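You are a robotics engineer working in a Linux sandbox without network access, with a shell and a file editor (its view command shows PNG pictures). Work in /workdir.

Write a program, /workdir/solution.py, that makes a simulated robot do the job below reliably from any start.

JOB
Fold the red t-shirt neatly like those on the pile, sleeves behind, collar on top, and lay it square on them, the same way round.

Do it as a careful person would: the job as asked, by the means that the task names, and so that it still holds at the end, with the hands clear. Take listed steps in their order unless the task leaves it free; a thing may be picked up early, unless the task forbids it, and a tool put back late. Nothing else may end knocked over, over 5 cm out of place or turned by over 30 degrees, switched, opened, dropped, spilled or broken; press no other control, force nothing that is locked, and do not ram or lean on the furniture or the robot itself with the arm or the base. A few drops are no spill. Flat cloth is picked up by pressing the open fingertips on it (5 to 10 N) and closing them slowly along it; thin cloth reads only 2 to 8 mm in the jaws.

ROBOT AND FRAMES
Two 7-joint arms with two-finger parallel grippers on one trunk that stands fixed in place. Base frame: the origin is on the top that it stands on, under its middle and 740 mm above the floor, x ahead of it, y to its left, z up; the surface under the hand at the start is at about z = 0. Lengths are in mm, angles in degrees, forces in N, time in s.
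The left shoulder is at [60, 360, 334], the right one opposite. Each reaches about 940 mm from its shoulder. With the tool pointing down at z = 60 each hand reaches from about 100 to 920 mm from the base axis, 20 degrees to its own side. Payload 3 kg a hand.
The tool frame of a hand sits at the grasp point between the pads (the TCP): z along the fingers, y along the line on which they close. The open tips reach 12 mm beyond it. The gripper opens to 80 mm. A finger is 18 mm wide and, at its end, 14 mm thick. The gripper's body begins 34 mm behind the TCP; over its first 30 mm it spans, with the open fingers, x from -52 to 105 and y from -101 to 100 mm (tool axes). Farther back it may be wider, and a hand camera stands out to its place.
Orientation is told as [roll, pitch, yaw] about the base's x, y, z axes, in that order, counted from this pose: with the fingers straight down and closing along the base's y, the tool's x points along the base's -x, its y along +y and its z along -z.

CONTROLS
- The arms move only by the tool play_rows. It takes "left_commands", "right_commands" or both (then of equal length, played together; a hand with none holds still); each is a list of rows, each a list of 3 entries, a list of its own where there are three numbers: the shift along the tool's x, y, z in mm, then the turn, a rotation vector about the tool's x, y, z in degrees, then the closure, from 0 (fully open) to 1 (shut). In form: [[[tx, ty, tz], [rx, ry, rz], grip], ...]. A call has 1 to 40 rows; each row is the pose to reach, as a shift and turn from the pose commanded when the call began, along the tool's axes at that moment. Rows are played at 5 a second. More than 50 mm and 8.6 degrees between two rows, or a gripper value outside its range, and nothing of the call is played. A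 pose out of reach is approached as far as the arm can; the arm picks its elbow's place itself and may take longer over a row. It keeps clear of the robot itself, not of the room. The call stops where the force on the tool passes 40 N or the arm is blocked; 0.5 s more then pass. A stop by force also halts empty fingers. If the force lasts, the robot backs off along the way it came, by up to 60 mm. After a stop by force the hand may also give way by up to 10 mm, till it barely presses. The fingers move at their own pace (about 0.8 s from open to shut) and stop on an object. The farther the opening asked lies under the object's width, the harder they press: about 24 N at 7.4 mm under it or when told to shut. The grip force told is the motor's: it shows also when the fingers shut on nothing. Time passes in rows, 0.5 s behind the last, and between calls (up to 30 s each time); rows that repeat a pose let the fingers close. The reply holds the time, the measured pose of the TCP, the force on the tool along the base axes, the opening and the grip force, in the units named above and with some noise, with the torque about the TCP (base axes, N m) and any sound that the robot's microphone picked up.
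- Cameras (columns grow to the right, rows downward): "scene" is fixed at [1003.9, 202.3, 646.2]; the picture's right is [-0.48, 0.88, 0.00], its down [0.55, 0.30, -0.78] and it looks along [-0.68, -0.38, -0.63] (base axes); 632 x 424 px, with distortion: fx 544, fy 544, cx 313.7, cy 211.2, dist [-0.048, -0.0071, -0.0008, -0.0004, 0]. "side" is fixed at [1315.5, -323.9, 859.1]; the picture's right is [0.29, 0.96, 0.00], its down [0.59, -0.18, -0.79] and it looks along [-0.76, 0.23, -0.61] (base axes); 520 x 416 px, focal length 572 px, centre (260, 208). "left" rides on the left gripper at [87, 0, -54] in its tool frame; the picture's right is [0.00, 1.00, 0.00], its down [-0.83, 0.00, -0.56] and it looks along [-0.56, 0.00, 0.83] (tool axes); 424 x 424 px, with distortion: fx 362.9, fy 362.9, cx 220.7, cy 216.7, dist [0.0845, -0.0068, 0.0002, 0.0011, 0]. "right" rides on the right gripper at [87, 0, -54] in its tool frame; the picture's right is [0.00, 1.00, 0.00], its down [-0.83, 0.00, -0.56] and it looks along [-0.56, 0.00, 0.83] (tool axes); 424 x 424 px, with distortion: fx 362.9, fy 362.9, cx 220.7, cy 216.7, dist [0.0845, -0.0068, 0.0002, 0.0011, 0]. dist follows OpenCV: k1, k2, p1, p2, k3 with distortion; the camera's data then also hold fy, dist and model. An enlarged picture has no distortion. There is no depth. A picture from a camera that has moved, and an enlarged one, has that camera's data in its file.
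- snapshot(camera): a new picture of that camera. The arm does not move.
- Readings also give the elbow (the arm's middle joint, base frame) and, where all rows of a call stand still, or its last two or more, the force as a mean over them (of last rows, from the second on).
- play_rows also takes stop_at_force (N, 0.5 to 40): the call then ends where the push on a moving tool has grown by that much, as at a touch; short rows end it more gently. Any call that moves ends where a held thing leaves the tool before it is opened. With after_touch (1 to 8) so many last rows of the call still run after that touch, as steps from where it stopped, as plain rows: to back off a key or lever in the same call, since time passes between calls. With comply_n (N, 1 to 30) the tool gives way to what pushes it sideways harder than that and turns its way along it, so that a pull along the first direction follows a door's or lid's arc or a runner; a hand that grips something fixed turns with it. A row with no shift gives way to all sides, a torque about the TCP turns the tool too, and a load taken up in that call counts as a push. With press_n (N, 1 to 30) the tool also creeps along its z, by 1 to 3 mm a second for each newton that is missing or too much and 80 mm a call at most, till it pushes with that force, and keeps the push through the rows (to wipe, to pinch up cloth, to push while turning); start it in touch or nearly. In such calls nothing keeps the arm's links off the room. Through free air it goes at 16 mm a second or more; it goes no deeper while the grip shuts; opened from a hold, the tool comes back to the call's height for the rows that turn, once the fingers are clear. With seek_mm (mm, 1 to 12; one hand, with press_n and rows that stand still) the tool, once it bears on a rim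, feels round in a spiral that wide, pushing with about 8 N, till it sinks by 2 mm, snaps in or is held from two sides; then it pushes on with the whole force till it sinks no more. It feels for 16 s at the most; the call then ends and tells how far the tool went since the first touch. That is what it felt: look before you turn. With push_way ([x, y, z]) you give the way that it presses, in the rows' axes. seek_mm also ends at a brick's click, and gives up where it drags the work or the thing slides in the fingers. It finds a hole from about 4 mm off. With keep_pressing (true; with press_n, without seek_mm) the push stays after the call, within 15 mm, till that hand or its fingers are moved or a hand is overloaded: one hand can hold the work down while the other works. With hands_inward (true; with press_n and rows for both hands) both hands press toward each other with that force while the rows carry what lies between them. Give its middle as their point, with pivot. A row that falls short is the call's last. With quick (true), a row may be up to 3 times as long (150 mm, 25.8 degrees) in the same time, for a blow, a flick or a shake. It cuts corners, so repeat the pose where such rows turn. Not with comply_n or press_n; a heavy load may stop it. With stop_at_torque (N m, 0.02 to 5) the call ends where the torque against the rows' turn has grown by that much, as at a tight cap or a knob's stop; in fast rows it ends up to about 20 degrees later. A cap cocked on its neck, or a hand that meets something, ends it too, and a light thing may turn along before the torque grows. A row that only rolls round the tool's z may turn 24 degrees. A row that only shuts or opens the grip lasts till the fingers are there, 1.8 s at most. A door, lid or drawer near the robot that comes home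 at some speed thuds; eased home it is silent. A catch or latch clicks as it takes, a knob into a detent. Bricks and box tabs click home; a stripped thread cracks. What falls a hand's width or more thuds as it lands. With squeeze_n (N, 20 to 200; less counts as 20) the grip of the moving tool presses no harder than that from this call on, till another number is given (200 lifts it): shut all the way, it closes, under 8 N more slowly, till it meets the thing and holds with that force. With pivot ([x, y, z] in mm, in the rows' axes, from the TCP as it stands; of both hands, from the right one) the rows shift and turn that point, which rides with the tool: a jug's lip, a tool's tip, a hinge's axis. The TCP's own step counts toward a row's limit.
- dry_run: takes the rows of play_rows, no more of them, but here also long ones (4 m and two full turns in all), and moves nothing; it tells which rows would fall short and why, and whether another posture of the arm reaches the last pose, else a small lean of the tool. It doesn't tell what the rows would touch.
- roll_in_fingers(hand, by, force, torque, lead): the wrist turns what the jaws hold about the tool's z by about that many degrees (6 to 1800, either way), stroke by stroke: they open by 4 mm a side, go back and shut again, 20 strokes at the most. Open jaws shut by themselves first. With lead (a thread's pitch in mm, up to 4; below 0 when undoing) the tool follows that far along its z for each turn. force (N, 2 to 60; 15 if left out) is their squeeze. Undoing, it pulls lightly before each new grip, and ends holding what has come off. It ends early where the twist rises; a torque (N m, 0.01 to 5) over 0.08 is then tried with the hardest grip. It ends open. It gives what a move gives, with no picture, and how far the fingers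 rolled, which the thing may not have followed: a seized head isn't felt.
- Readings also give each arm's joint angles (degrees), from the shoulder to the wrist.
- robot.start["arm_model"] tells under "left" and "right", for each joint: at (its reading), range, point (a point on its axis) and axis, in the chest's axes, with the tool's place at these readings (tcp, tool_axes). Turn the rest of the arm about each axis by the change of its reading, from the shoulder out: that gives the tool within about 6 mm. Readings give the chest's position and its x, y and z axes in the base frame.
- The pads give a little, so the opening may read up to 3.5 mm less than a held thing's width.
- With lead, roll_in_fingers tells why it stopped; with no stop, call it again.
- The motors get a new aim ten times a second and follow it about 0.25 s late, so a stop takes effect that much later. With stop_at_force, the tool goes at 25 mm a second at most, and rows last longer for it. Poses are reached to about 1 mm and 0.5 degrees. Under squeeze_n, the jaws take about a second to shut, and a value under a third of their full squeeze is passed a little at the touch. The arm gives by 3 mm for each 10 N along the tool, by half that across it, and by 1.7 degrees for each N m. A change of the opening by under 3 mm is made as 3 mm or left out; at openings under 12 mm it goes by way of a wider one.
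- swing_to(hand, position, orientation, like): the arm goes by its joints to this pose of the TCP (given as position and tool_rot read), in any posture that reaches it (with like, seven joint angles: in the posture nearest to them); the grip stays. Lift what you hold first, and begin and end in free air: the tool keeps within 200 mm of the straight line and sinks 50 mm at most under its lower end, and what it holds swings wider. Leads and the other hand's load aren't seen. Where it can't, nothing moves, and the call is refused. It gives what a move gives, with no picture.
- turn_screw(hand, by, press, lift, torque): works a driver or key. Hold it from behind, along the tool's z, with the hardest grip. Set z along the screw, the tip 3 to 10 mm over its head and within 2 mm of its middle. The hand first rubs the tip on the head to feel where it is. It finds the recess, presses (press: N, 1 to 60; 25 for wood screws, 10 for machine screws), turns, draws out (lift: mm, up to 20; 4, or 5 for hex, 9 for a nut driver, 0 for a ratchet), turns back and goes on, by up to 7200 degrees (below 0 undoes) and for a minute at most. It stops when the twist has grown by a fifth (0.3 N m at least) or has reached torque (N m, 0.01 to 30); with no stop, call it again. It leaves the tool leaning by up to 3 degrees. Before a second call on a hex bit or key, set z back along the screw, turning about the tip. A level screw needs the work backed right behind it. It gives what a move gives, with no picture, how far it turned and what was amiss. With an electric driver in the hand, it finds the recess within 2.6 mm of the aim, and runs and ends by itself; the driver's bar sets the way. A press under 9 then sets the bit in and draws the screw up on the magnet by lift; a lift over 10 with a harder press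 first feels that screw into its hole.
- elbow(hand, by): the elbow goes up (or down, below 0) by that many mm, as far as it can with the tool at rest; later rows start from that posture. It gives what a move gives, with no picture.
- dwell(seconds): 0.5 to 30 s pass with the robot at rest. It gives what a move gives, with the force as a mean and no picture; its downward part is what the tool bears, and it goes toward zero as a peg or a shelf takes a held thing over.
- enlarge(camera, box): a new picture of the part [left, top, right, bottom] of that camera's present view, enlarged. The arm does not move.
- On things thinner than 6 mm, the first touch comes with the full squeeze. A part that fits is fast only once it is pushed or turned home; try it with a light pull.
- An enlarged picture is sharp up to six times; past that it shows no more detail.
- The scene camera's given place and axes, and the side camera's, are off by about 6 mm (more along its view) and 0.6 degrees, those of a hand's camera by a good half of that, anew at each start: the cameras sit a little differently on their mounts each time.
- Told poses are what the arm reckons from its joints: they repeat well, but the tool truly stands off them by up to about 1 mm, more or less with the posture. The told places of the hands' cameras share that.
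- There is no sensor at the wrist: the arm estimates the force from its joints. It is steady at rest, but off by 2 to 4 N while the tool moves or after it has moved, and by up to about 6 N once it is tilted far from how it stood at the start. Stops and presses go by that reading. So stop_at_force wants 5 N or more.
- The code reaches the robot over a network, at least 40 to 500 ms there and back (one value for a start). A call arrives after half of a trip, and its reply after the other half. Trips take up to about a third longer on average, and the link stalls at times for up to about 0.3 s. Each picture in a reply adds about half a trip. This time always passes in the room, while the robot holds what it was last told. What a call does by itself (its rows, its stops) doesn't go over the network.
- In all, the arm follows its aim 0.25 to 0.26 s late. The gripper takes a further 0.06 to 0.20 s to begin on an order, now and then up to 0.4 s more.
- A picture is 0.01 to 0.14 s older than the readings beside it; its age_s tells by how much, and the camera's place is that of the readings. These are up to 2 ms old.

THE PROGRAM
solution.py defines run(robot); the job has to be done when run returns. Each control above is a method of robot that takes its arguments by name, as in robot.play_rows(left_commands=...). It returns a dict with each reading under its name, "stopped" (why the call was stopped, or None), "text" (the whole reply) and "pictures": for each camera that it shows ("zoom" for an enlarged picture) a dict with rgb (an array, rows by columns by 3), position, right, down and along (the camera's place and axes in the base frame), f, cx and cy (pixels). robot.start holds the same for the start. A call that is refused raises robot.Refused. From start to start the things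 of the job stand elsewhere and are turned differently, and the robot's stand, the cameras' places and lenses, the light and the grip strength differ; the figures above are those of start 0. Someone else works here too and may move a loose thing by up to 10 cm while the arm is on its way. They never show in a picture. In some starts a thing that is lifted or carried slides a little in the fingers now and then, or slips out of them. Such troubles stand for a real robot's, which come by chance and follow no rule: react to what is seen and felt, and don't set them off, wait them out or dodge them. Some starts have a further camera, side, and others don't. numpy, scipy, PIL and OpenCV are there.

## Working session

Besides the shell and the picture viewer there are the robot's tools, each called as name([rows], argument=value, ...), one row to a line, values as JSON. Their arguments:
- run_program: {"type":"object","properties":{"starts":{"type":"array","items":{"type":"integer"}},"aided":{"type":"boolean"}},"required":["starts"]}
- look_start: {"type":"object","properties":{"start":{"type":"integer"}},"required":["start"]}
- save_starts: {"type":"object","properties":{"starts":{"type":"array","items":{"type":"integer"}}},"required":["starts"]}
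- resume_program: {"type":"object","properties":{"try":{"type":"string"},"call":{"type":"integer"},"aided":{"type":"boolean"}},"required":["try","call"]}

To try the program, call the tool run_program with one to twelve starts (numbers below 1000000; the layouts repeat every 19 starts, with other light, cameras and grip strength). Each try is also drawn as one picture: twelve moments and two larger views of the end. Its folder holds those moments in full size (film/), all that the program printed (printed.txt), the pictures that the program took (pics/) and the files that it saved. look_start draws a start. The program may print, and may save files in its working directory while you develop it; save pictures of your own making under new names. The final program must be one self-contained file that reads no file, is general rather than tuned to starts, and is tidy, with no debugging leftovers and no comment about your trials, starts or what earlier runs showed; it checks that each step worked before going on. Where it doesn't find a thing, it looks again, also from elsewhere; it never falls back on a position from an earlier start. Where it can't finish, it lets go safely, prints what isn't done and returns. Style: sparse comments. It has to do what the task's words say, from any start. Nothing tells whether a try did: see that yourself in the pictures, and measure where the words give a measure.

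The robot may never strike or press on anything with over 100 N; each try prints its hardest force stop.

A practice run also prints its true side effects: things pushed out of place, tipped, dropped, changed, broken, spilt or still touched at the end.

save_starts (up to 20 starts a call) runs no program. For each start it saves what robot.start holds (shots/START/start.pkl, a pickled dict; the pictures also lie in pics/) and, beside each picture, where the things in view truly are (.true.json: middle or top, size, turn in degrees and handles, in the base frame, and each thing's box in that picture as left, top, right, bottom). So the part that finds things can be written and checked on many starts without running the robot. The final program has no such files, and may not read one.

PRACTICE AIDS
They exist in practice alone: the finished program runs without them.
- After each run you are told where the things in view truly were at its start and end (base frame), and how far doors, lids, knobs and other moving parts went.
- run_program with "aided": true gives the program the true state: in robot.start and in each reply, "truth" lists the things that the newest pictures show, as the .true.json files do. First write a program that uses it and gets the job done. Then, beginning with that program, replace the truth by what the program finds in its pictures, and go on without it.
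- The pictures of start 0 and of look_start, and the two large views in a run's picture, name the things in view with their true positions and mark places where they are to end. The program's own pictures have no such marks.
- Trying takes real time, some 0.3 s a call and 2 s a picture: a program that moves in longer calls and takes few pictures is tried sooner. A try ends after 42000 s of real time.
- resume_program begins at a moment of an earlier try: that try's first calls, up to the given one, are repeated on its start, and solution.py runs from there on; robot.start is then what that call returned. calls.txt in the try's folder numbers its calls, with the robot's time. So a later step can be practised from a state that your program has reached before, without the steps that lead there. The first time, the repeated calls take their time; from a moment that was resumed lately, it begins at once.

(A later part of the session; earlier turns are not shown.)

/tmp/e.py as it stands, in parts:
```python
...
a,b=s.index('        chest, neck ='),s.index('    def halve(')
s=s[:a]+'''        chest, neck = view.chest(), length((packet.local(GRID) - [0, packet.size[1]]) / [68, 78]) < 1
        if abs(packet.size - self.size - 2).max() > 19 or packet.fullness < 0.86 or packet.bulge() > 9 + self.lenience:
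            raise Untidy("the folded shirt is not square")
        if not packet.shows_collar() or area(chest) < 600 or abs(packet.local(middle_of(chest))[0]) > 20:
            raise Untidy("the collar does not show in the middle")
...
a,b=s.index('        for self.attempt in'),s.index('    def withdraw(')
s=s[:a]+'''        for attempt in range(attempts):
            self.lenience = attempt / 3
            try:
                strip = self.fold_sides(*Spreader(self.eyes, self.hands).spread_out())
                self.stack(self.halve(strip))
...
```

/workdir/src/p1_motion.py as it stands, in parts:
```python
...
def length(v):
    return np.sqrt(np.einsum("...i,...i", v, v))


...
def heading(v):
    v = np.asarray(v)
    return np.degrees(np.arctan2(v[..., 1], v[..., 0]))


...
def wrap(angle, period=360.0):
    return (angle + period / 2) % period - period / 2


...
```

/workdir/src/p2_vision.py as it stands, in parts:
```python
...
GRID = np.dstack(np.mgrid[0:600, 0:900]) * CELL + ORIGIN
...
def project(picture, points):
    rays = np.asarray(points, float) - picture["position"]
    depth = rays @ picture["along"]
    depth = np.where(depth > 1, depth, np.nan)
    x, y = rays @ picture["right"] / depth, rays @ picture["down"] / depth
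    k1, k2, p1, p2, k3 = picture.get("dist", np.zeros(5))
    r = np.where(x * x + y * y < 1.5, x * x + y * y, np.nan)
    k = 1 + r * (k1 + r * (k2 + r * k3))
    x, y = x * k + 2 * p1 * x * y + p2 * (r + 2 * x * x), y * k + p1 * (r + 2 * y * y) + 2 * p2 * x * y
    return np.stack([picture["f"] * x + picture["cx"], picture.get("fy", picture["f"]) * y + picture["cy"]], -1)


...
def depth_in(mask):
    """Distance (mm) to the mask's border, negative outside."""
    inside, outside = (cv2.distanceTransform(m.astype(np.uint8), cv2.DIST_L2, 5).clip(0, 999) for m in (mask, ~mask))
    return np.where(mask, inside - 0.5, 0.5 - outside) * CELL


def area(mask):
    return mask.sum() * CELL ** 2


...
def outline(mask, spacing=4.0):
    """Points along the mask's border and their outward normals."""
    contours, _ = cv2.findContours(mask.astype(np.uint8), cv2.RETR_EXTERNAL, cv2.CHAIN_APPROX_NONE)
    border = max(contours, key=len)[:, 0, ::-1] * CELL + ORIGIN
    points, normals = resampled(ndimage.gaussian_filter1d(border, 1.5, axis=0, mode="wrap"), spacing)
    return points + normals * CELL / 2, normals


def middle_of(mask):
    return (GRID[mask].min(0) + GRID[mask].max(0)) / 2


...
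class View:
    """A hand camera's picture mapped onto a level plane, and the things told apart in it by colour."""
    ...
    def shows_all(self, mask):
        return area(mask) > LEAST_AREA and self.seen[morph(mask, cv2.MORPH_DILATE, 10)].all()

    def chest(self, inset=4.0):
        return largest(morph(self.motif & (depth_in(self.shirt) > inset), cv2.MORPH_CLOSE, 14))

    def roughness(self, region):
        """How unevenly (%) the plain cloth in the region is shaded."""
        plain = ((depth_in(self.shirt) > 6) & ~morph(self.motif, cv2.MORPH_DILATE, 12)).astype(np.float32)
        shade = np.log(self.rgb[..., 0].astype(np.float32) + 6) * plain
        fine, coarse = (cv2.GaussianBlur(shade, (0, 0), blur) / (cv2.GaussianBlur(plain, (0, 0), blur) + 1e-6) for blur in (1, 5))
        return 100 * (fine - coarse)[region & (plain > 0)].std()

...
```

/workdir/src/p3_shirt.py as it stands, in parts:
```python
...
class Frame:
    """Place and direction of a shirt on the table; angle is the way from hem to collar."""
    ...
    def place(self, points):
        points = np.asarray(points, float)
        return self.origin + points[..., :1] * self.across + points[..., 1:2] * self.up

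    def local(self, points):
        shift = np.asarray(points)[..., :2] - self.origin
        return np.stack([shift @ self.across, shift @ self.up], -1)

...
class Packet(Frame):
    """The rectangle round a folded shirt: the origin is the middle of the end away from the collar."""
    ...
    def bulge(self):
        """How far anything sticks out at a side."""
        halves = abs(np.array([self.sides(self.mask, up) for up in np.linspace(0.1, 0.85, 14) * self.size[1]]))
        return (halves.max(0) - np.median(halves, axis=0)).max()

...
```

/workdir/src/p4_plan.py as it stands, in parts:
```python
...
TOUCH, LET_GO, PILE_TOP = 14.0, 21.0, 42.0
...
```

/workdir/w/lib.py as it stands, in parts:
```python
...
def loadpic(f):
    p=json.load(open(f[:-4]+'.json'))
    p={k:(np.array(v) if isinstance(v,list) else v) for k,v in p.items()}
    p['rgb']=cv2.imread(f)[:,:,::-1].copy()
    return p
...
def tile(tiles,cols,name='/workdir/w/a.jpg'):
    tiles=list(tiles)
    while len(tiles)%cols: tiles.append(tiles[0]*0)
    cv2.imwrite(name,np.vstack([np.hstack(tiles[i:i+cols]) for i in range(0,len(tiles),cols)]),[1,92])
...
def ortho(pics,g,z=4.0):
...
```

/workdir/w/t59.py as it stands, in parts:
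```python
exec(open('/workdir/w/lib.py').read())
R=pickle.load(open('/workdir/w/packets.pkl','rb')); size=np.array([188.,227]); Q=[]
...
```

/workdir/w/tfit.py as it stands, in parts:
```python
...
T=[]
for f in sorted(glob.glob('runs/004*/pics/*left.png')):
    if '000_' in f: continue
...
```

```bash
cd /workdir; sed -n 860,1314p solution.py
```

```text
                return view
        raise Failed(f"the {name} cannot be found")

    def measure_pile(self):
        self.pile = Packet(self.find("pile", 480, PILE_TOP - 8).pile)
        return self.pile


class Hands(Arms):
    """Handles cloth."""

    def press(self, hands, force):
        """Lowers the hands from just above the cloth till they push with that force."""
        idle = {h: np.clip(self.reading[h + "_ft_force"][Z], 0, 3) for h in hands}
        for rows in (5, 3, 3, 5, 5):
            before = {h: self.pose[h][Z] for h in hands}
            self.play({h: [self.pose[h]] * rows for h in hands}, press_n=float(force + max(idle[h] for h in hands)))
            pushes = {h: (self.reading[h + "_ft_force"][Z] - idle[h]) / force for h in hands}
            hands = [h for h in hands if pushes[h] < (0.62 if before[h] - self.pose[h][Z] > 0.6 else 0.4)
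                     and f"({h} hand)" not in self.reading["text"]]
            if not hands:
                break

    def pinch(self, poses, inwards, gap):
        """Closes on the cloth so that the inner finger stays where it is."""
        if not self.play({h: [changed(p, z=p[Z] + up, gap=gap) for up in (62, 42, 28, 19, 13, 9)] for h, p in poses.items()}):
            return False
        self.press(list(poses), 7)
        rows = {h: [changed(self.pose[h] + np.r_[share * inwards[h] * gap / 2, up, np.zeros(4)], gap=(1 - share) * gap)
                    for share, up in ((0.25, 0), (0.5, 0), (0.75, 0.3), (1, 0.8), (1.2, 2.5), (1.3, 6))] for h in poses}
        if not self.play(rows):
            self.play({h: np.array(r[1:]) + [0, 0, 1, 0, 0, 0, 0] for h, r in rows.items()})
        return True

    def grasp(self, poses, inwards, gap):
        """Pinches with the hands; one that comes up empty tries again with a deeper bite."""
        for deeper in (0, 8, 16):
            if not self.pinch({h: p + np.r_[inwards[h] * deeper / 2, np.zeros(5)] for h, p in poses.items()}, inwards, gap + deeper):
                break
            poses = {h: p for h, p in poses.items() if not self.holds(h)}
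            if not poses:
                return True
            self.let_go({h: -inwards[h] * gap / 2 for h in poses}, gap)
        return False

    def let_go(self, onward, gap):
        """Opens so that the finger behind stays where it is, brushes onward and lifts the hands off."""
        rows = {}
        for h, step in onward.items():
            first = unit(step) * gap / 2
            stages = [(share * first, 0, share) for share in (0.4, 0.7, 1)] + [(first + share * (step - first), 1, 1) for share in (0.4, 0.8)]
            rows[h] = [changed(self.pose[h] + np.r_[shift, up, np.zeros(4)], gap=share * gap)
                       for shift, up, share in stages + [(step, up, 1) for up in (8, 25, 50, 70, 76)]]
        self.play(rows)

    def tauten(self, paths):
        """Draws the hands apart to the paths' span, or narrows the paths if the cloth is taut before."""
        outward = {h: np.r_[unit((p[1] - paths[OTHER[h]][1])[:2]), np.zeros(5)] for h, p in paths.items()}

        def missing():
            return sum((p[1] - self.pose[h]) @ outward[h] for h, p in paths.items()) / 2

        if missing() > 6:
            self.follow({h: [changed(self.pose[h], z=70)] for h in paths})
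            if not self.play({h: self.pose[h] + np.outer([0.5, 1], missing() * outward[h]) for h in paths}, stop_at_force=5):
                return {h: p - (missing() + 2) * outward[h] for h, p in paths.items()}
        return paths

    def approach(self, poses, gap):
        goals = {h: changed(p, z=p[Z] + HOVER - TOUCH, gap=gap) for h, p in poses.items()}
        arrived = self.travel(goals)
        if self.flipped():
            arrived = self.travel(goals)
        self.lift_elbows()
        return arrived

    def carry(self, tracks, gap, speed, shake_at=0):
        """Pinches the cloth at the tracks' starts, takes it along them and lets go."""
        paths = assign_hands(tracks)[1]
        inwards = {h: way(t[0, 3]) for h, t in zip(paths, tracks)}
        starts = {h: p[0] for h, p in paths.items()}
        if not self.approach(starts, gap):
            return False
        if not self.grasp(starts, inwards, gap):
            self.let_go({h: np.zeros(2) for h in paths}, gap)
            return False
        if len(paths) == 2:
            paths = self.tauten(paths)
        done = not shake_at or self.follow({h: p[1:shake_at + 1] for h, p in paths.items()})
        if done and shake_at:
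            self.play({h: [changed(self.pose[h], z=self.pose[h][Z] - dip) for dip in (80, 0, 80, 0)] for h in paths}, quick=True)
        done = self.follow({h: p[shake_at + 1:-1] for h, p in paths.items()}, speed) and done
        if any(self.holds(h) and self.pose[h][Z] > p[-1, Z] + 60 for h, p in paths.items()):
            self.follow({h: [changed(p[-2], z=p[-2, Z] + 15)] for h, p in paths.items()}, 150)
        done = done and all(self.holds(h) for h in paths)
        self.released = [self.pose[h][:2] for h in paths]
        self.let_go({h: p[-1, :2] - p[-2, :2] for h, p in paths.items()}, gap)
        return done

    def slide(self, path, force):
        """Presses the open fingertips on folded cloth, side by side if possible, and slides it along."""
        choices = [assign_hands([path + [0, 0, 0, turn]]) for turn in (90, 0)]
        (hand, poses), = choices[int(choices[0][0] < min(5, choices[1][0]))][1].items()
        poses = changed(poses, gap=80)
        if not (self.approach({hand: poses[0]}, 80) and self.follow({hand: [changed(poses[0], z=poses[0, Z] + 21)]}, 90)):
            return False
        self.press([hand], force)
        done = self.play(self.timed({hand: changed(poses[1:], z=self.pose[hand][Z])}, 110), press_n=force)
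        self.follow({hand: [changed(self.pose[hand], z=self.pose[hand][Z] + HOVER - TOUCH)]})
        return done

    def smooth(self, spots):
        """Presses the fingertips on the cloth at each spot and spreads them."""
        (hand, poses), = assign_hands([spots])[1].items()
        arrived = self.approach({hand: poses[0]}, 44)
        for pose in changed(poses, gap=44):
            if arrived and self.follow({hand: [changed(pose, z=pose[Z] + up) for up in (60, 21)]}, 120):
                self.press([hand], 5)
                stages = ((53, 0), (62, 0), (71, 0.5), (80, 1), (80, 2), (80, 8), (80, 30), (80, 60))
                self.play({hand: [changed(self.pose[hand], z=self.pose[hand][Z] + up, gap=gap) for gap, up in stages]})


class Spreader:
    """Opens the crumpled shirt by lifting it and laying it out, again and again."""

    def __init__(self, eyes, hands):
        self.eyes, self.hands = eyes, hands
        self.history, self.misses = [], 0

    def choose(self, footprint, makers, afterwards, angles=np.arange(-180, 180, 7.5)):
        """The best of the makers' tracks that lays the footprint on the free table, and its middle there; or None."""
        def rate(make, frames, clear, later, fine):
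            tracks = make(frames)
            reach = best_room(tracks, fine)
            rooms = np.minimum([reach, later, clear], 25)
            if not fine:
                rooms[:2] = np.maximum(rooms[:2], 15 + 0.25 * rooms[:2])
            turn = abs(tracks[0][:, -1, 3] - tracks[0][:, 0, 3])
            barred = fine & ((reach < -3) | (rooms.min(0) < -7)) | (turn > 140)
            return rooms.min(0) + 0.3 * rooms.mean(0) - turn / 30 - 1000 * barred

        frames, clear = placements(self.eyes.clearance, footprint, angles)
        later = afterwards(frames, False)
        options = []
        for make in makers:
            few = np.argsort(-rate(make, frames, clear, later, False))[:80]
            scores = rate(make, frames[few], clear[few], afterwards(frames[few], True), True)
            frame = frames[few[scores.argmax()]]
            options.append((scores.max(), make(frame), frame.place(footprint.mean(0))))
        score, *plan = max(options, key=lambda option: option[0])
        return plan if score > -500 else None

    def on_table(self, points):
        return self.eyes.clear(np.atleast_2d(points)) > 30

    def grip(self, mask, points, depth=14):
        """The nearest points that deep in the cloth where the fingers come down on the free table."""
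        return well_inside(mask & (self.eyes.clearance > 35 - depth), points, depth)

    def hang(self, point, closing, drop, level=0.0):
        for run, turns in itertools.product((drop, drop - 70, drop - 140), ((0,), (45, -45, 90))):
            footprint = np.array([[0, 40], [100, -160], [90, 90 - run], [0, -run], [-90, 90 - run], [-100, -160]], float)
            makers = [functools.partial(hang_tracks, point=point, closing=closing + wrap(turn + 50 * self.misses, 180),
                                        drop=drop, run=run, level=level) for turn in turns]
            plan = self.choose(footprint, makers, functools.partial(pinch_room, edges=np.array([[[0, 0], [0, -run]]])))
            if plan:
                return plan

    def hang_by_tip(self, mask, tip):
        inside = inward(mask, tip)
        point = self.grip(mask, tip + (20 + 5 * self.misses + 8 * (not self.history)) * inside, 11)
        return self.on_table(point) and self.hang(point, heading(inside), 510 if self.history else 450)

    def take_off_pile(self, mask):
        pile = self.eyes.pile
        point = well_inside(mask, pile.place([0, 0.7 * pile.size[1]]), 25)
        return sample(depth_in(pile.mask), point) > 25 and self.hang(point, pile.angle + 180, 450, PILE_TOP + 10)

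    def spread(self, points, drop, foot, stretch=0.0):
        """Hangs the cloth from two points and lays it out anywhere."""
        half = (length(points[1] - points[0]) + stretch) / 2 + 10
        for run in drop + 40 * (foot > 150) - np.array([0, 60, 120]):
            footprint = np.array([[half, 40], [foot, -run], [-foot, -run], [-half, 40]])
            makers = [functools.partial(spread_tracks, points=points, drop=drop, run=run, flip=flip, stretch=stretch) for flip in (0, 1)]
            edges = 0.9 * footprint[[[0, 1], [2, 3]] if foot < 150 else [[1, 2]], :]
            plan = self.on_table(points) and self.choose(footprint, makers, functools.partial(pinch_room, edges=edges))
            if plan:
                return plan

    def spread_tips(self, mask, pair, drop, foot):
        points = self.grip(mask, [tip + (22 + 5 * self.misses) * inward(mask, tip) for tip in pair], 11)
        return self.spread(facing_out(points, mask), drop, foot)

    def hem_grip(self, mask, corners):
        """Where to pinch the hem, and how far to stretch it."""
        edge, half = edge_frame(corners, mask), length(corners[0] - corners[1]) / 2 - 17
        points = edge.place([[x, edge.ends(mask, x)[0] + 16 + 4 * self.misses] for x in (half, -half)])
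        return self.grip(mask, points), np.clip(2 * (HEM[0] - 20 - half), 0, 100)

    def lay_flat(self, points, stretch, flip, short):
        """Holds the shirt by its hem and lays it face down where it can be folded."""
        run = 452 - short
        footprint = [0, 30] - np.clip(PATTERN, [-195, 0], [195, run + 30]) + (PATTERN[:, 1:] == 0) * [0, 12]
        make = functools.partial(spread_tracks, points=points, drop=402, run=run, flip=flip, stretch=stretch)
        return self.on_table(points) and self.choose(
            footprint, [make], lambda frame, fine: folding_room(Frame(frame.place([0, 30]), frame.angle + 180), fine), np.arange(116, 200, 4))

    def swap_hands(self, points, stretch, flip):
        """Sets the hem down, face down, where either hand can take either corner."""
        half = (length(points[1] - points[0]) + stretch) / 2
        footprint = np.array([[half + 17, 40], [180, -200], [-180, -200], [-half - 17, 40]])
        make = functools.partial(spread_tracks, points=points, drop=360, run=150, flip=flip, stretch=stretch, slack=250)
        return self.on_table(points) and self.choose(
            footprint, [make], lambda frame, _: swapping_room(frame, np.array([[half, 0], [-half, 0]])), np.r_[-110:-69:5, 70:111:5])

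    def spread_shoulders(self, mask, points):
        inside = (20 + 4 * self.misses) * edge_frame(points, mask).up
        return self.spread(self.grip(mask, facing_out(points, mask) + inside), 395, 160)

    def corner_pairs(self, mask, corners, fullness):
        """Pairs of corners that may bound an edge of the shirt, other than the edge held last."""
        first, second = self.hands.released
        away = abs((corners - first) @ way(heading(second - first) + 90))
        border, pairs = outline(mask)[0], []
        for i, j in itertools.combinations(range(len(corners)), 2):
            span, depth = length(corners[i] - corners[j]), max(away[i], away[j])
            if 230 < span < 540 and depth > 0.75 * away.max():
                beside = (border - corners[i]) @ way(heading(corners[j] - corners[i]) + 90)
                slack = min(beside.max(), -beside.min()) + max(0, 300 - span)
                pairs.append((400 * (fullness[i] + fullness[j]) + 0.4 * slack - 0.3 * depth, i, j))
        return [corners[[i, j]] for _, i, j in sorted(pairs)[:3]]

    def moves(self, view, fits):
        """Names and plans of the moves that may open the shirt further, the most promising first."""
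        mask, history = view.shirt, self.history
        corners, fullness = tips(mask)
        held = [corners[length(corners - point).argmin()] for point in self.hands.released if history]
        swapped = history[-1:] == ["swap"] and len(held) == 2 and 240 < length(held[0] - held[1]) < 350
        hem, shoulders = held if swapped else hem_corners(mask, fits), shoulder_points(mask, fits)
        if hem is not None and history[-2:] != ["hem"] * 2 and (len(history) < 4 or set(history[-4:]) - {"hem", "swap"}):
            grip = *self.hem_grip(mask, hem), view.face_up() and not swapped
            yield "hem", self.lay_flat(*grip, 0) or self.lay_flat(*grip, 25)
            yield "swap", not swapped and self.swap_hands(*grip)
            yield "hem", self.lay_flat(*grip, 50)
        if shoulders is not None and history[-2:] != ["shoulders"] * 2 and (history or fits[0].score > 0.4):
            yield "shoulders", self.spread_shoulders(mask, shoulders)
        if len(held) == 2 and history[-2:] != ["corners"] * 2:
            for pair in self.corner_pairs(mask, corners, fullness):
                yield "corners", self.spread_tips(mask, pair, 400, 160)
        if len(held) == 1 and history != ["hang"]:
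            far = corners[length(corners - held[0]).argmax()]
            if length(far - held[0]) > 400:
                yield "ends", self.spread_tips(mask, [held[0], far], 340, 110)
        yield "hang", self.take_off_pile(mask)
        start = held[-1] if held else middle_of(view.motif if area(view.motif) > 300 else mask)
        for i in np.argsort(150 * fullness - length(corners - start)):
            yield "hang", self.hang_by_tip(mask, corners[i])

    def ready(self, view, fit):
        body = fit.place(rim_of(np.clip(PATTERN, [-170, 0], [170, COLLAR[1]])))
        return lies_flat(view.shirt, fit) and not view.face_up() and self.eyes.clear(body) > 2 and folding_room(fit[None], True) > -15

    def spread_out(self, limit=24):
        """Works till the shirt lies flat and face down where it can be folded."""
        for _ in range(limit):
            view = self.eyes.find("shirt")
            fits = fit_pattern(view.shirt)
            for fit in fits:
                if fit.score > 0.8 * fits[0].score and abs(wrap(fit.angle - fits[0].angle)) < 1.3 and self.ready(view, fit):
                    return view, fit
            feasible = (move for move in self.moves(view, fits) if move[1])
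            tried = list(itertools.islice(feasible, 1 + self.misses // 2))
            if not tried:
                raise Untidy("the shirt lies out of reach")
            name, (tracks, middle) = tried[-1]
            gap = min((30 if self.history else 46) + 8 * self.misses, 60)
            shake_at = {"hang": 2, "swap": 0, "hem": 0}.get(name, 4)
            if self.hands.carry(tracks, gap, 220, shake_at):
                self.history.append(name)
                self.eyes.places["shirt"], self.misses = middle, 0
            else:
                self.misses = (self.misses + 1) % 6
        raise Untidy("the shirt could not be spread out")


class Job:
    def __init__(self, robot):
        self.hands = Hands(robot)
        self.eyes = Eyes(robot, self.hands)
        self.size, self.lenience = None, 0.0

    def measure(self, angle, height=480.0, level=12.0):
        """The folded shirt, turned about by that angle; once the motif shows, it marks the end away from the collar."""
        view = self.eyes.find("shirt", height, level)
        if area(view.chest()) > 800:
            angle = heading(GRID[view.shirt].mean(0) - GRID[view.chest()].mean(0))
        return view, Packet(view.shirt, angle)

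    def side_tracks(self, mask, fit, side, gap):
        """Tracks that fold one side in by its hem corner and its sleeve."""
        half, tracks = self.size[0] / 2 - 2, []
        for up, outside in ((min(fit.ends(mask, side * 130)[0], 25) + 26, 15), (CUFF_TOP[1] - 3, 4)):
            other, reach = abs(fit.sides(mask & (self.eyes.clearance > outside + 6), up))[::side]
            if reach < 135:
                raise Untidy("a side of the shirt slipped while it was folded")
            crease = half - np.clip(other - half + 5, -3, 8) * (other < 135)
            grip, loop = reach + outside - gap, np.interp(reach, [175, 240], [2, 16])
            height = 29 if up > ARMPIT[1] and other < 135 else 24
            tracks.append(fold_track(fit, (side * grip, up), (side * (2 * crease + loop - grip), up), gap, height))
        return tracks

    def fold_sides(self, view, fit):
        for side in (1, -1):
            for gap in (44, 50, 56):
                self.hands.carry(self.side_tracks(view.shirt, fit, side, gap), gap, 120)
                view = self.eyes.find("shirt", 600, 8)
                fit = refit(view.shirt, fit)
                strip = Packet(view.shirt, fit.angle)
                reach = max(abs(fit.sides(view.shirt, up))[::side][1] for up in range(50, 400, 40))
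                if reach < self.size[0] / 2 + 32 or strip.size[0] < self.size[0] + 35:
                    break
            else:
                raise Untidy("a side of the shirt could not be folded in")
        return strip

    def check_strip(self, strip):
        if abs(strip.size[0] - self.size[0]) > 27 or abs(strip.size[1] - COLLAR[1] + 10) > 30 or strip.fullness < 0.82:
            raise Untidy("the sides are not folded straight")

    def make_room(self, strip):
        """Slides the strip a little, if need be, to where both hands can fold it."""
        self.check_strip(strip)
        if halving_room(strip[None], True) > -2 and self.eyes.clear(rim_of(strip.corners)) > 0:
            return strip
        x, y, turn = (v.ravel() for v in np.mgrid[-100:101:25, -100:101:25, -24:25:8])
        frames = Frame(Frame(strip.middle + np.c_[x, y], strip.angle + turn).place([0, -strip.size[1] / 2]), strip.angle + turn)
        clear = self.eyes.clear(frames[:, None].place(rim_of(strip.local(strip.corners))))
        best = (np.minimum(np.minimum(halving_room(frames, True), clear + 5), 20) - np.hypot(x, y) / 30 - abs(turn) / 5).argmax()
        if x[best] or y[best] or turn[best]:
            strip = self.slide(strip, strip.middle + [x[best], y[best]], frames.angle[best], 600)[1]
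            self.check_strip(strip)
        return strip

    def half_tracks(self, strip, gap):
        """Tracks that fold the collar end over the hem, the shoulders held a little apart."""
        mask, top = strip.mask, strip.size[1]
        crease = top - self.size[1] - 8
        high, low = strip.sides(mask, top - 50), strip.sides(mask, 40)
        moves = []
        for side in (-1, 1):
            x = high.mean() + side * max(68, np.ptp(high) / 2 - 17)
            grip = strip.ends(mask, x)[1] - gap - 3
            moves.append([(x, grip), (x + 3 * side + low.mean() - high.mean(), 2 * crease - grip - 2)])
        brush = np.clip(self.eyes.clear(strip.place(moves)[:, 1]) - 22, gap / 2, 35)
        return [fold_track(strip, start, end, gap, 33, brush=brush) for start, end in moves]

    def checked(self, view, packet):
        """The packet, if it is as large as those on the pile, square and smooth, with the collar and the chest in the middle."""
        chest, neck = view.chest(), length((packet.local(GRID) - [0, packet.size[1]]) / [68, 78]) < 1
        if abs(packet.size - self.size - 2).max() > 19 or packet.fullness < 0.86 or packet.bulge() > 9 + self.lenience:
            raise Untidy("the folded shirt is not square")
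        if not packet.shows_collar() or area(chest) < 600 or abs(packet.local(middle_of(chest))[0]) > 20:
            raise Untidy("the collar does not show in the middle")
        if view.roughness(~neck & (depth_in(view.shirt) > 14)) > 3.7 + self.lenience or view.roughness(neck) > 9 + self.lenience:
            raise Untidy("the folded shirt is creased")
        return packet

    def halve(self, strip):
        for gap in (30, 38, 46):
            strip = self.make_room(strip)
            if self.hands.carry(self.half_tracks(strip, gap), gap, 150):
                self.eyes.places["shirt"] = strip.place([0, self.size[1] / 2])
            view, packet = self.measure(strip.angle + 180)
            if packet.size[1] < 0.9 * strip.size[1]:
                return self.checked(view, packet)
            strip = Packet(view.shirt, strip.angle)
        raise Untidy("the shirt could not be folded in half")

    def slide(self, packet, middle, angle, height=480.0):
        if self.hands.slide(slide_track(self.eyes.clearance, packet, middle, angle), 9):
            self.eyes.places["shirt"] = middle
        return self.measure(angle, height)

    def line_up(self, packet):
        """Slides the packet behind the pile's collar end, turned like the pile."""
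        for _ in range(5):
            pile = self.eyes.measure_pile()
            middle = pile.place([0, pile.size[1] + 50 + packet.size[1] / 2])
            off = abs(pile.local(packet.middle) - pile.local(middle))
            if off[0] < 12 and off[1] < 25 and abs(wrap(packet.angle - pile.angle)) < 5:
                return packet
            packet = self.checked(*self.slide(packet, middle, pile.angle))
        raise Untidy("the folded shirt could not be lined up with the pile")

    def stack(self, packet):
        for bite in (24, 30, 36):
            packet, pile = self.line_up(packet), self.eyes.pile
            if self.hands.carry([drag_track(packet, pile, bite, bite + 10)], bite + 10, 120):
                self.eyes.places["shirt"] = pile.middle
                return
            view, packet = self.measure(pile.angle)
            if length(packet.middle - pile.middle) < self.size[1]:
                return
            self.checked(view, packet)
        raise Untidy("the folded shirt could not be picked up")

    def square_up(self):
        """Smooths the shirt on the pile and nudges it till their edges agree."""
        pile, z = self.eyes.pile, PILE_TOP + TOUCH + 2
        packet = self.measure(pile.angle, 480, PILE_TOP + 12)[1]
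        if length(packet.middle - pile.middle) < 40 and packet.size[0] < self.size[0] + 11:
            self.hands.smooth(waypoint(packet.place([[0, 75], [0, 150]]), z, packet.angle + 90))
        for tolerance in (18, 19, 20, 22):
            view, packet = self.measure(pile.angle, 480, PILE_TOP + 12)
            self.checked(view, packet)
            middle = pile.middle + 2 * pile.up + pile.overhang(View(view.picture, PILE_TOP - 8).pile_rim)
            shift, turn = middle - packet.middle, wrap(pile.angle - packet.angle)
            border = Frame(middle, pile.angle).local(outline(packet.mask)[0])
            if abs([-border.min(0), border.max(0)] - self.size / 2).max() < tolerance and abs(turn) < 8:
                return
            if length(shift) > 70:
                break
            self.hands.slide(np.linspace(waypoint(packet.middle, z, packet.angle), waypoint(middle + 5 * unit(shift), z, packet.angle + turn), 4), 5)
        raise Untidy("the shirt does not lie square on the pile")

    def work(self, attempts=7):
        self.eyes.calibrate()
        self.eyes.survey()
        self.size = self.eyes.measure_pile().size + ROUNDED_EDGES
        for attempt in range(attempts):
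            self.lenience = attempt / 3
            try:
                strip = self.fold_sides(*Spreader(self.eyes, self.hands).spread_out())
                self.stack(self.halve(strip))
                return self.square_up()
            except Untidy:
                if attempt == attempts - 1:
                    raise

    def withdraw(self):
        hands = self.hands
        with contextlib.suppress(hands.robot.Refused):
            if min(pose[GAP] for pose in hands.pose.values()) < 20:
                hands.play({h: [changed(pose, gap=max(pose[GAP], 30))] for h, pose in hands.pose.items()})
            hands.travel({})


def run(robot):
    job = Job(robot)
    try:
        job.work()
    except (Failed, robot.Refused) as reason:
        print(f"Not done: the red shirt does not lie neatly folded on the pile ({reason}).")
    finally:
        job.withdraw()
```

```bash
cd /workdir; for s in $(seq 133 144); do echo "== $s: $(ls runs/030_start$s | tr '\n' ' ') npics $(ls runs/030_start$s/pics/*.png | wc -l) last $(ls runs/030_start$s/pics/*.png | tail -3 | xargs -n1 basename | tr '\n' ' ')"; done; ls runs/030_start133/film; cat runs/030_start133/printed.txt; tail -5 runs/030_start133/calls.txt
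```

```text
== 133: calls.txt film film.png pics printed.txt solution.py  npics 28 last 156_right.png 165_right.png 180_right.png 
== 134: calls.txt film film.png pics printed.txt solution.py  npics 40 last 245_right.png 254_right.png 270_right.png 
== 135: calls.txt film film.png pics printed.txt solution.py  npics 58 last 462_right.png 471_right.png 485_right.png 
== 136: calls.txt film film.png pics printed.txt solution.py  npics 28 last 152_right.png 166_right.png 176_right.png 
== 137: calls.txt film film.png pics printed.txt solution.py  npics 27 last 140_right.png 151_right.png 166_right.png 
== 138: calls.txt film film.png pics printed.txt solution.py  npics 45 last 313_right.png 322_right.png 336_right.png 
== 139: calls.txt film film.png pics printed.txt solution.py  npics 33 last 200_right.png 208_right.png 224_right.png 
== 140: calls.txt film film.png pics printed.txt solution.py  npics 38 last 270_right.png 279_right.png 295_right.png 
== 141: calls.txt film film.png pics printed.txt solution.py  npics 28 last 169_right.png 178_right.png 193_right.png 
== 142: calls.txt film film.png pics printed.txt solution.py  npics 36 last 221_right.png 231_right.png 245_right.png 
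== 143: calls.txt film film.png pics printed.txt solution.py  npics 28 last 158_right.png 167_right.png 183_right.png 
== 144: calls.txt film film.png pics printed.txt solution.py  npics 27 last 142_right.png 152_right.png 166_right.png 
00_0s.png
01_19s.png
02_45s.png
03_68s.png
04_85s.png
05_105s.png
06_139s.png
07_179s.png
08_225s.png
09_270s.png
10_337s.png
11_379s.png
142 369.4 s play_rows
143 372.8 s play_rows
144 375.1 s play_rows
145 375.4 s snapshot
146 379.4 s play_rows
```

```bash
cd /workdir; cat > w/fin.py <<'E'
import sys
exec(open('/workdir/w/lib.py').read())
run=sys.argv[1]; starts=[int(a) for a in sys.argv[2:]]
T=[]
for s in starts:
    fs=sorted(glob.glob(f'/workdir/runs/{run}_start{s}/pics/*.png'))
    fs=[f for f in fs if f.endswith(('right.png','left.png'))]
    p=loadpic(fs[-1]); v=View(p,54)
    ang=heading(GRID[v.shirt].mean(0)-GRID[v.chest()].mean(0))
    k=Packet(v.shirt,ang)
    # last picture with the bare pile
    for f in fs[::-1][1:]:
        q=View(loadpic(f),PILE_TOP-8)
        if q.shows_all(q.pile) and area(q.pile)>33000 and loadpic(f)['position'][2]<560: break
    P=Packet(q.pile)
    b=Frame(P.middle,P.angle).local(outline(k.mask)[0])
    e=np.r_[-b.min(0),b.max(0)]-np.r_[189,229,189,229]/2
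    neck=length((k.local(GRID)-[0,k.size[1]])/[68,78])<1
    print(s,'size',k.size.round(),'full %.2f bulge %.1f'%(k.fullness,k.bulge()),'turn %.1f'%wrap(k.angle-P.angle),'edges L,foot,R,top',e.round(),'chest x %.0f'%k.local(middle_of(v.chest()))[0],'rough %.1f %.1f'%(v.roughness(~neck&(depth_in(v.shirt)>14)),v.roughness(neck)))
    F=Frame(P.middle,P.angle)
    g=F.place(np.dstack(np.meshgrid(np.linspace(-150,150,400),np.linspace(165,-165,440))))
    im=ortho([p],g,54)
    cv2.putText(im,str(s),(5,20),0,0.7,(255,255,255),2)
    T.append(im)
tile(T,4)
E
python3 w/fin.py 030 $(seq 133 144)
```

```text
133 size [182. 228.] full 0.93 bulge 4.1 turn -1.7 edges L,foot,R,top [-6. -9.  0. 10.] chest x 2 rough 1.9 3.9
134 size [202. 221.] full 0.91 bulge 6.2 turn 0.4 edges L,foot,R,top [  4. -13.   9.   5.] chest x -2 rough 1.9 4.0
135 size [193. 231.] full 0.93 bulge 3.4 turn -3.6 edges L,foot,R,top [-1. -2.  6. 11.] chest x 9 rough 2.2 4.6
136 size [203. 220.] full 0.92 bulge 2.6 turn -5.1 edges L,foot,R,top [ 7. -6. 12.  2.] chest x -16 rough 3.0 5.6
137 size [179. 214.] full 0.93 bulge 2.7 turn -2.8 edges L,foot,R,top [ -7. -14.  -1.   4.] chest x -1 rough 2.1 4.2
138 size [187. 232.] full 0.90 bulge 5.2 turn 0.0 edges L,foot,R,top [ 2. -4. -4.  7.] chest x -0 rough 1.7 5.1
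139 size [190. 218.] full 0.92 bulge 3.0 turn -1.9 edges L,foot,R,top [ -6. -11.   8.  -1.] chest x 9 rough 2.2 5.3
140 size [187. 231.] full 0.93 bulge 5.4 turn -2.0 edges L,foot,R,top [-2. -3.  2.  8.] chest x 7 rough 2.2 4.2
141 size [194. 230.] full 0.89 bulge 4.5 turn -4.0 edges L,foot,R,top [-7. -5. 14.  8.] chest x 4 rough 1.8 4.3
142 size [191. 220.] full 0.89 bulge 7.1 turn 0.9 edges L,foot,R,top [  3. -11.  -2.   3.] chest x 31 rough 3.2 4.0
143 size [202. 231.] full 0.86 bulge 8.6 turn -1.3 edges L,foot,R,top [ 6. -4.  8.  7.] chest x 17 rough 3.0 4.8
144 size [197. 223.] full 0.89 bulge 3.5 turn -1.9 edges L,foot,R,top [  3. -11.   8.   2.] chest x 8 rough 2.5 5.1
```

View /workdir/w/a.jpg

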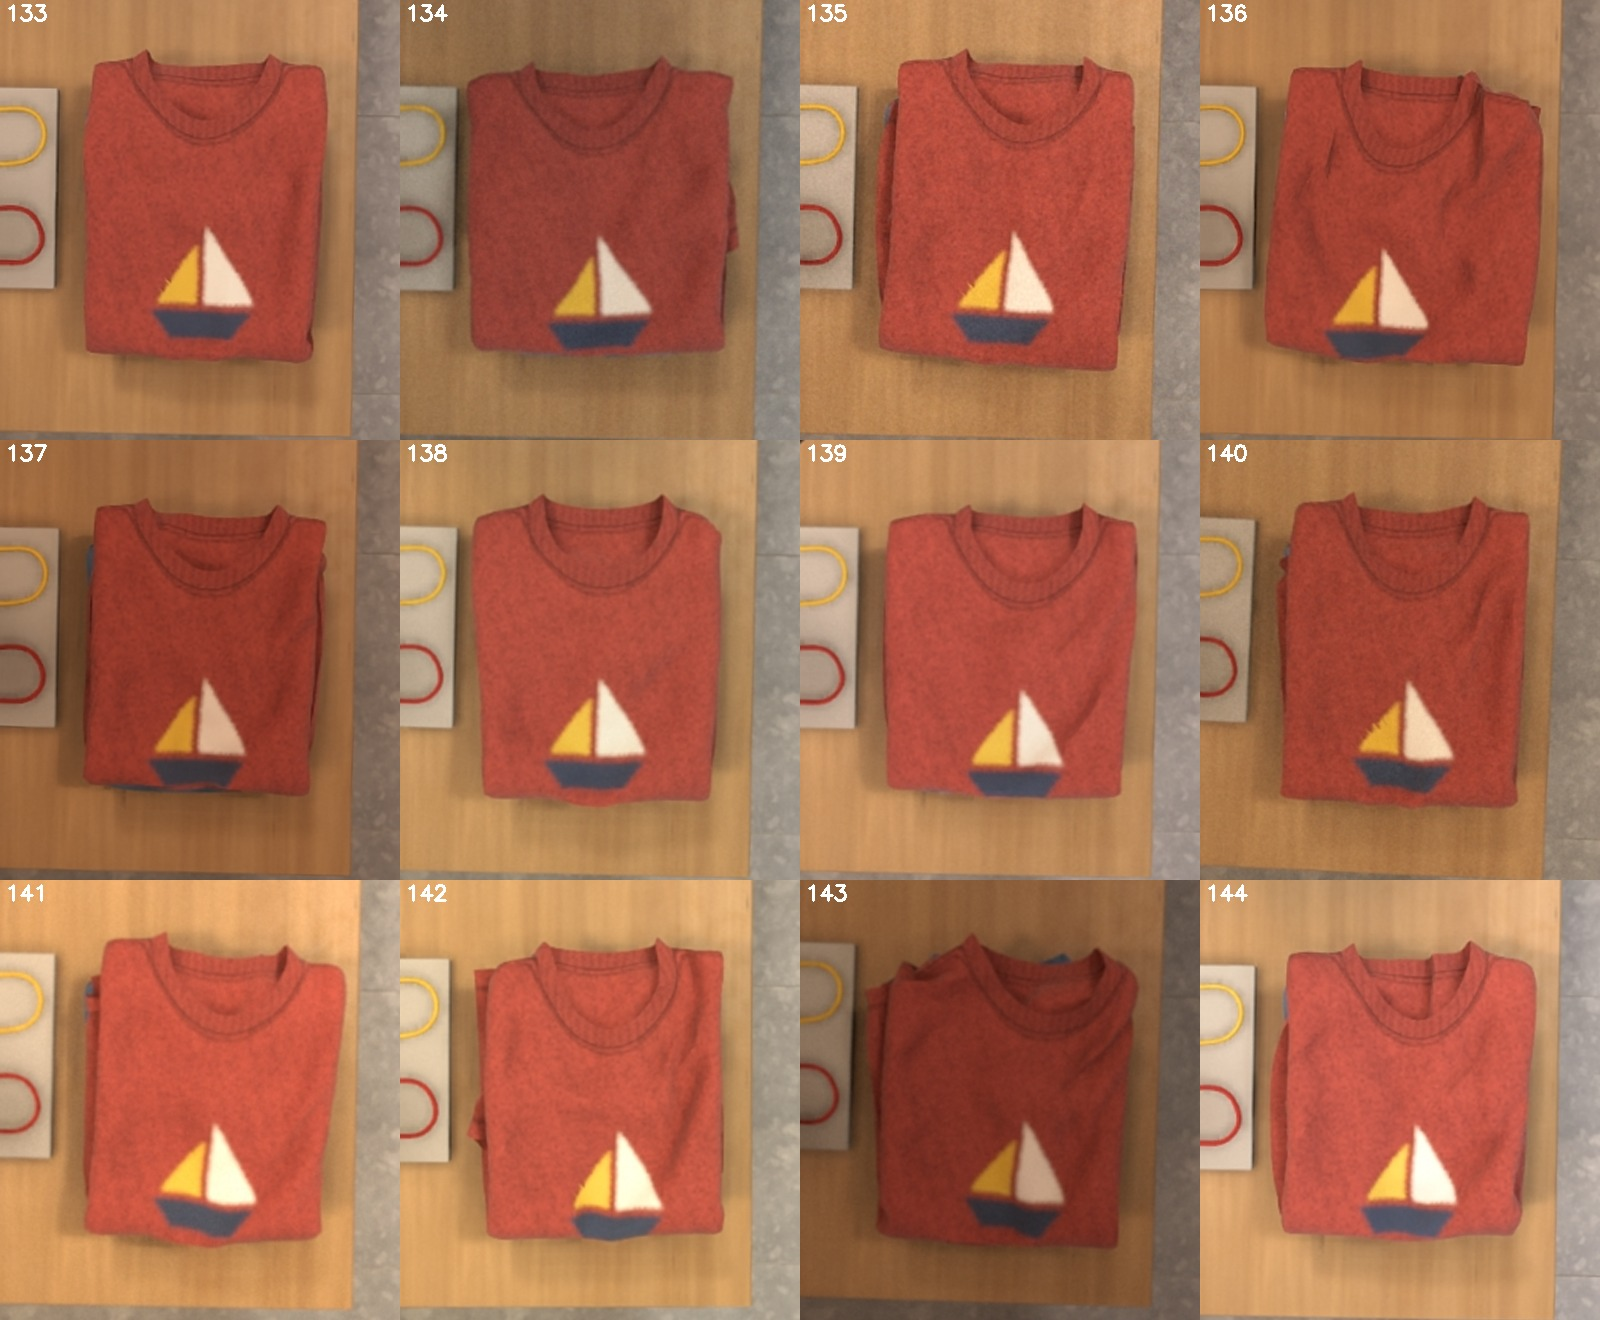

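```bash
cd /workdir; python3 - <<'E'
import cv2,numpy as np
im=cv2.imread('runs/030_start143/film.png'); print(im.shape)
cv2.imwrite('w/a.jpg',im,[1,90])
E
```

```text
(1000, 1280, 3)
```

View /workdir/w/a.jpg

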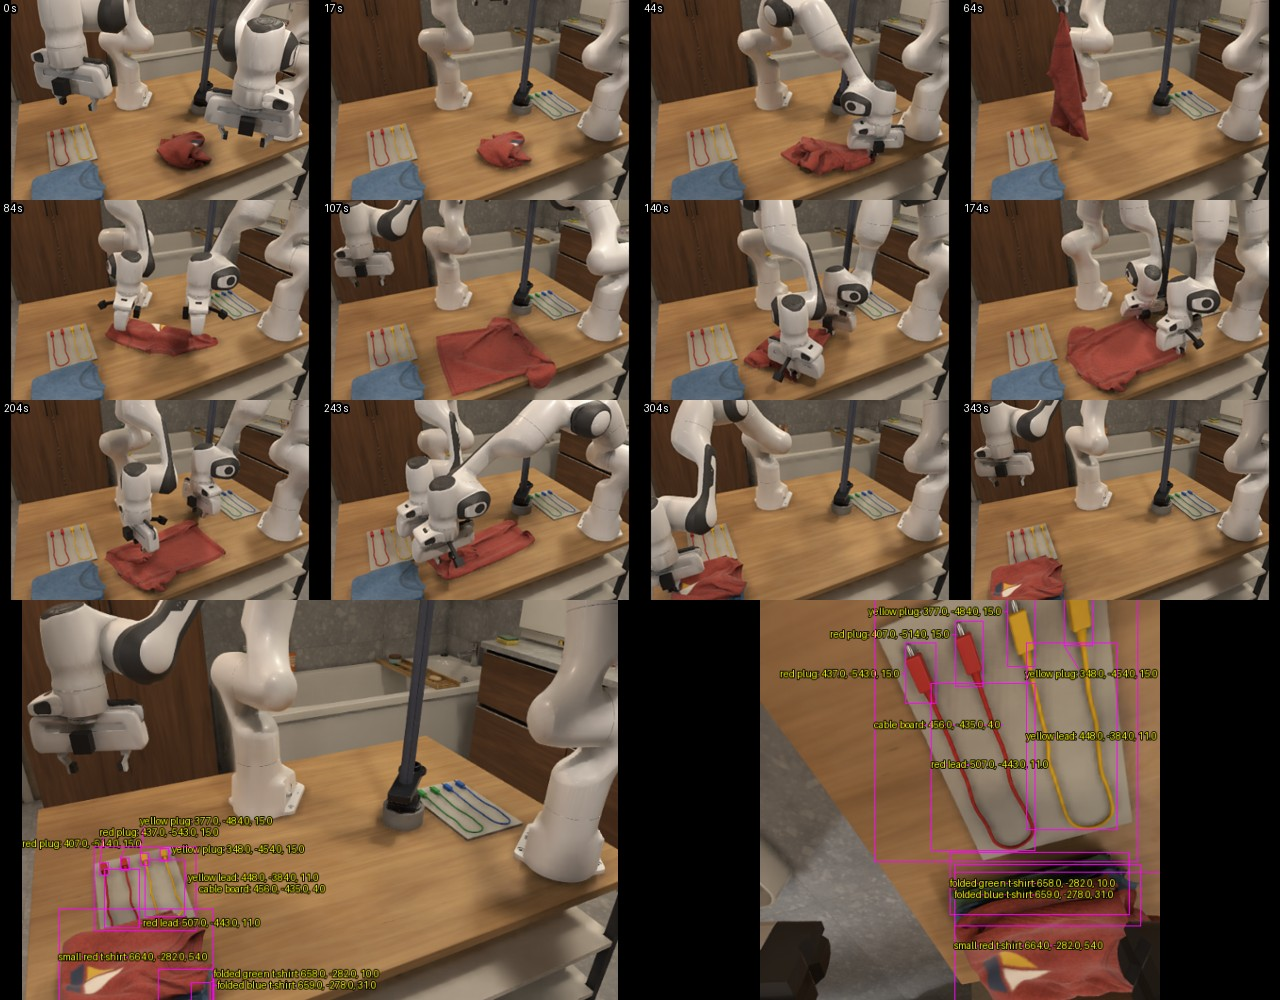

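```bash
cd /workdir; python3 - <<'E'
exec(open('/workdir/w/lib.py').read())
T=[]
for s in range(133,145):
    im=cv2.imread(f'runs/030_start{s}/film.png')[600:,760:1160].copy()
    cv2.putText(im,str(s),(5,390),0,0.7,(255,255,255),2); T.append(im)
tile(T,4)
E
```

```text
(no output)
```

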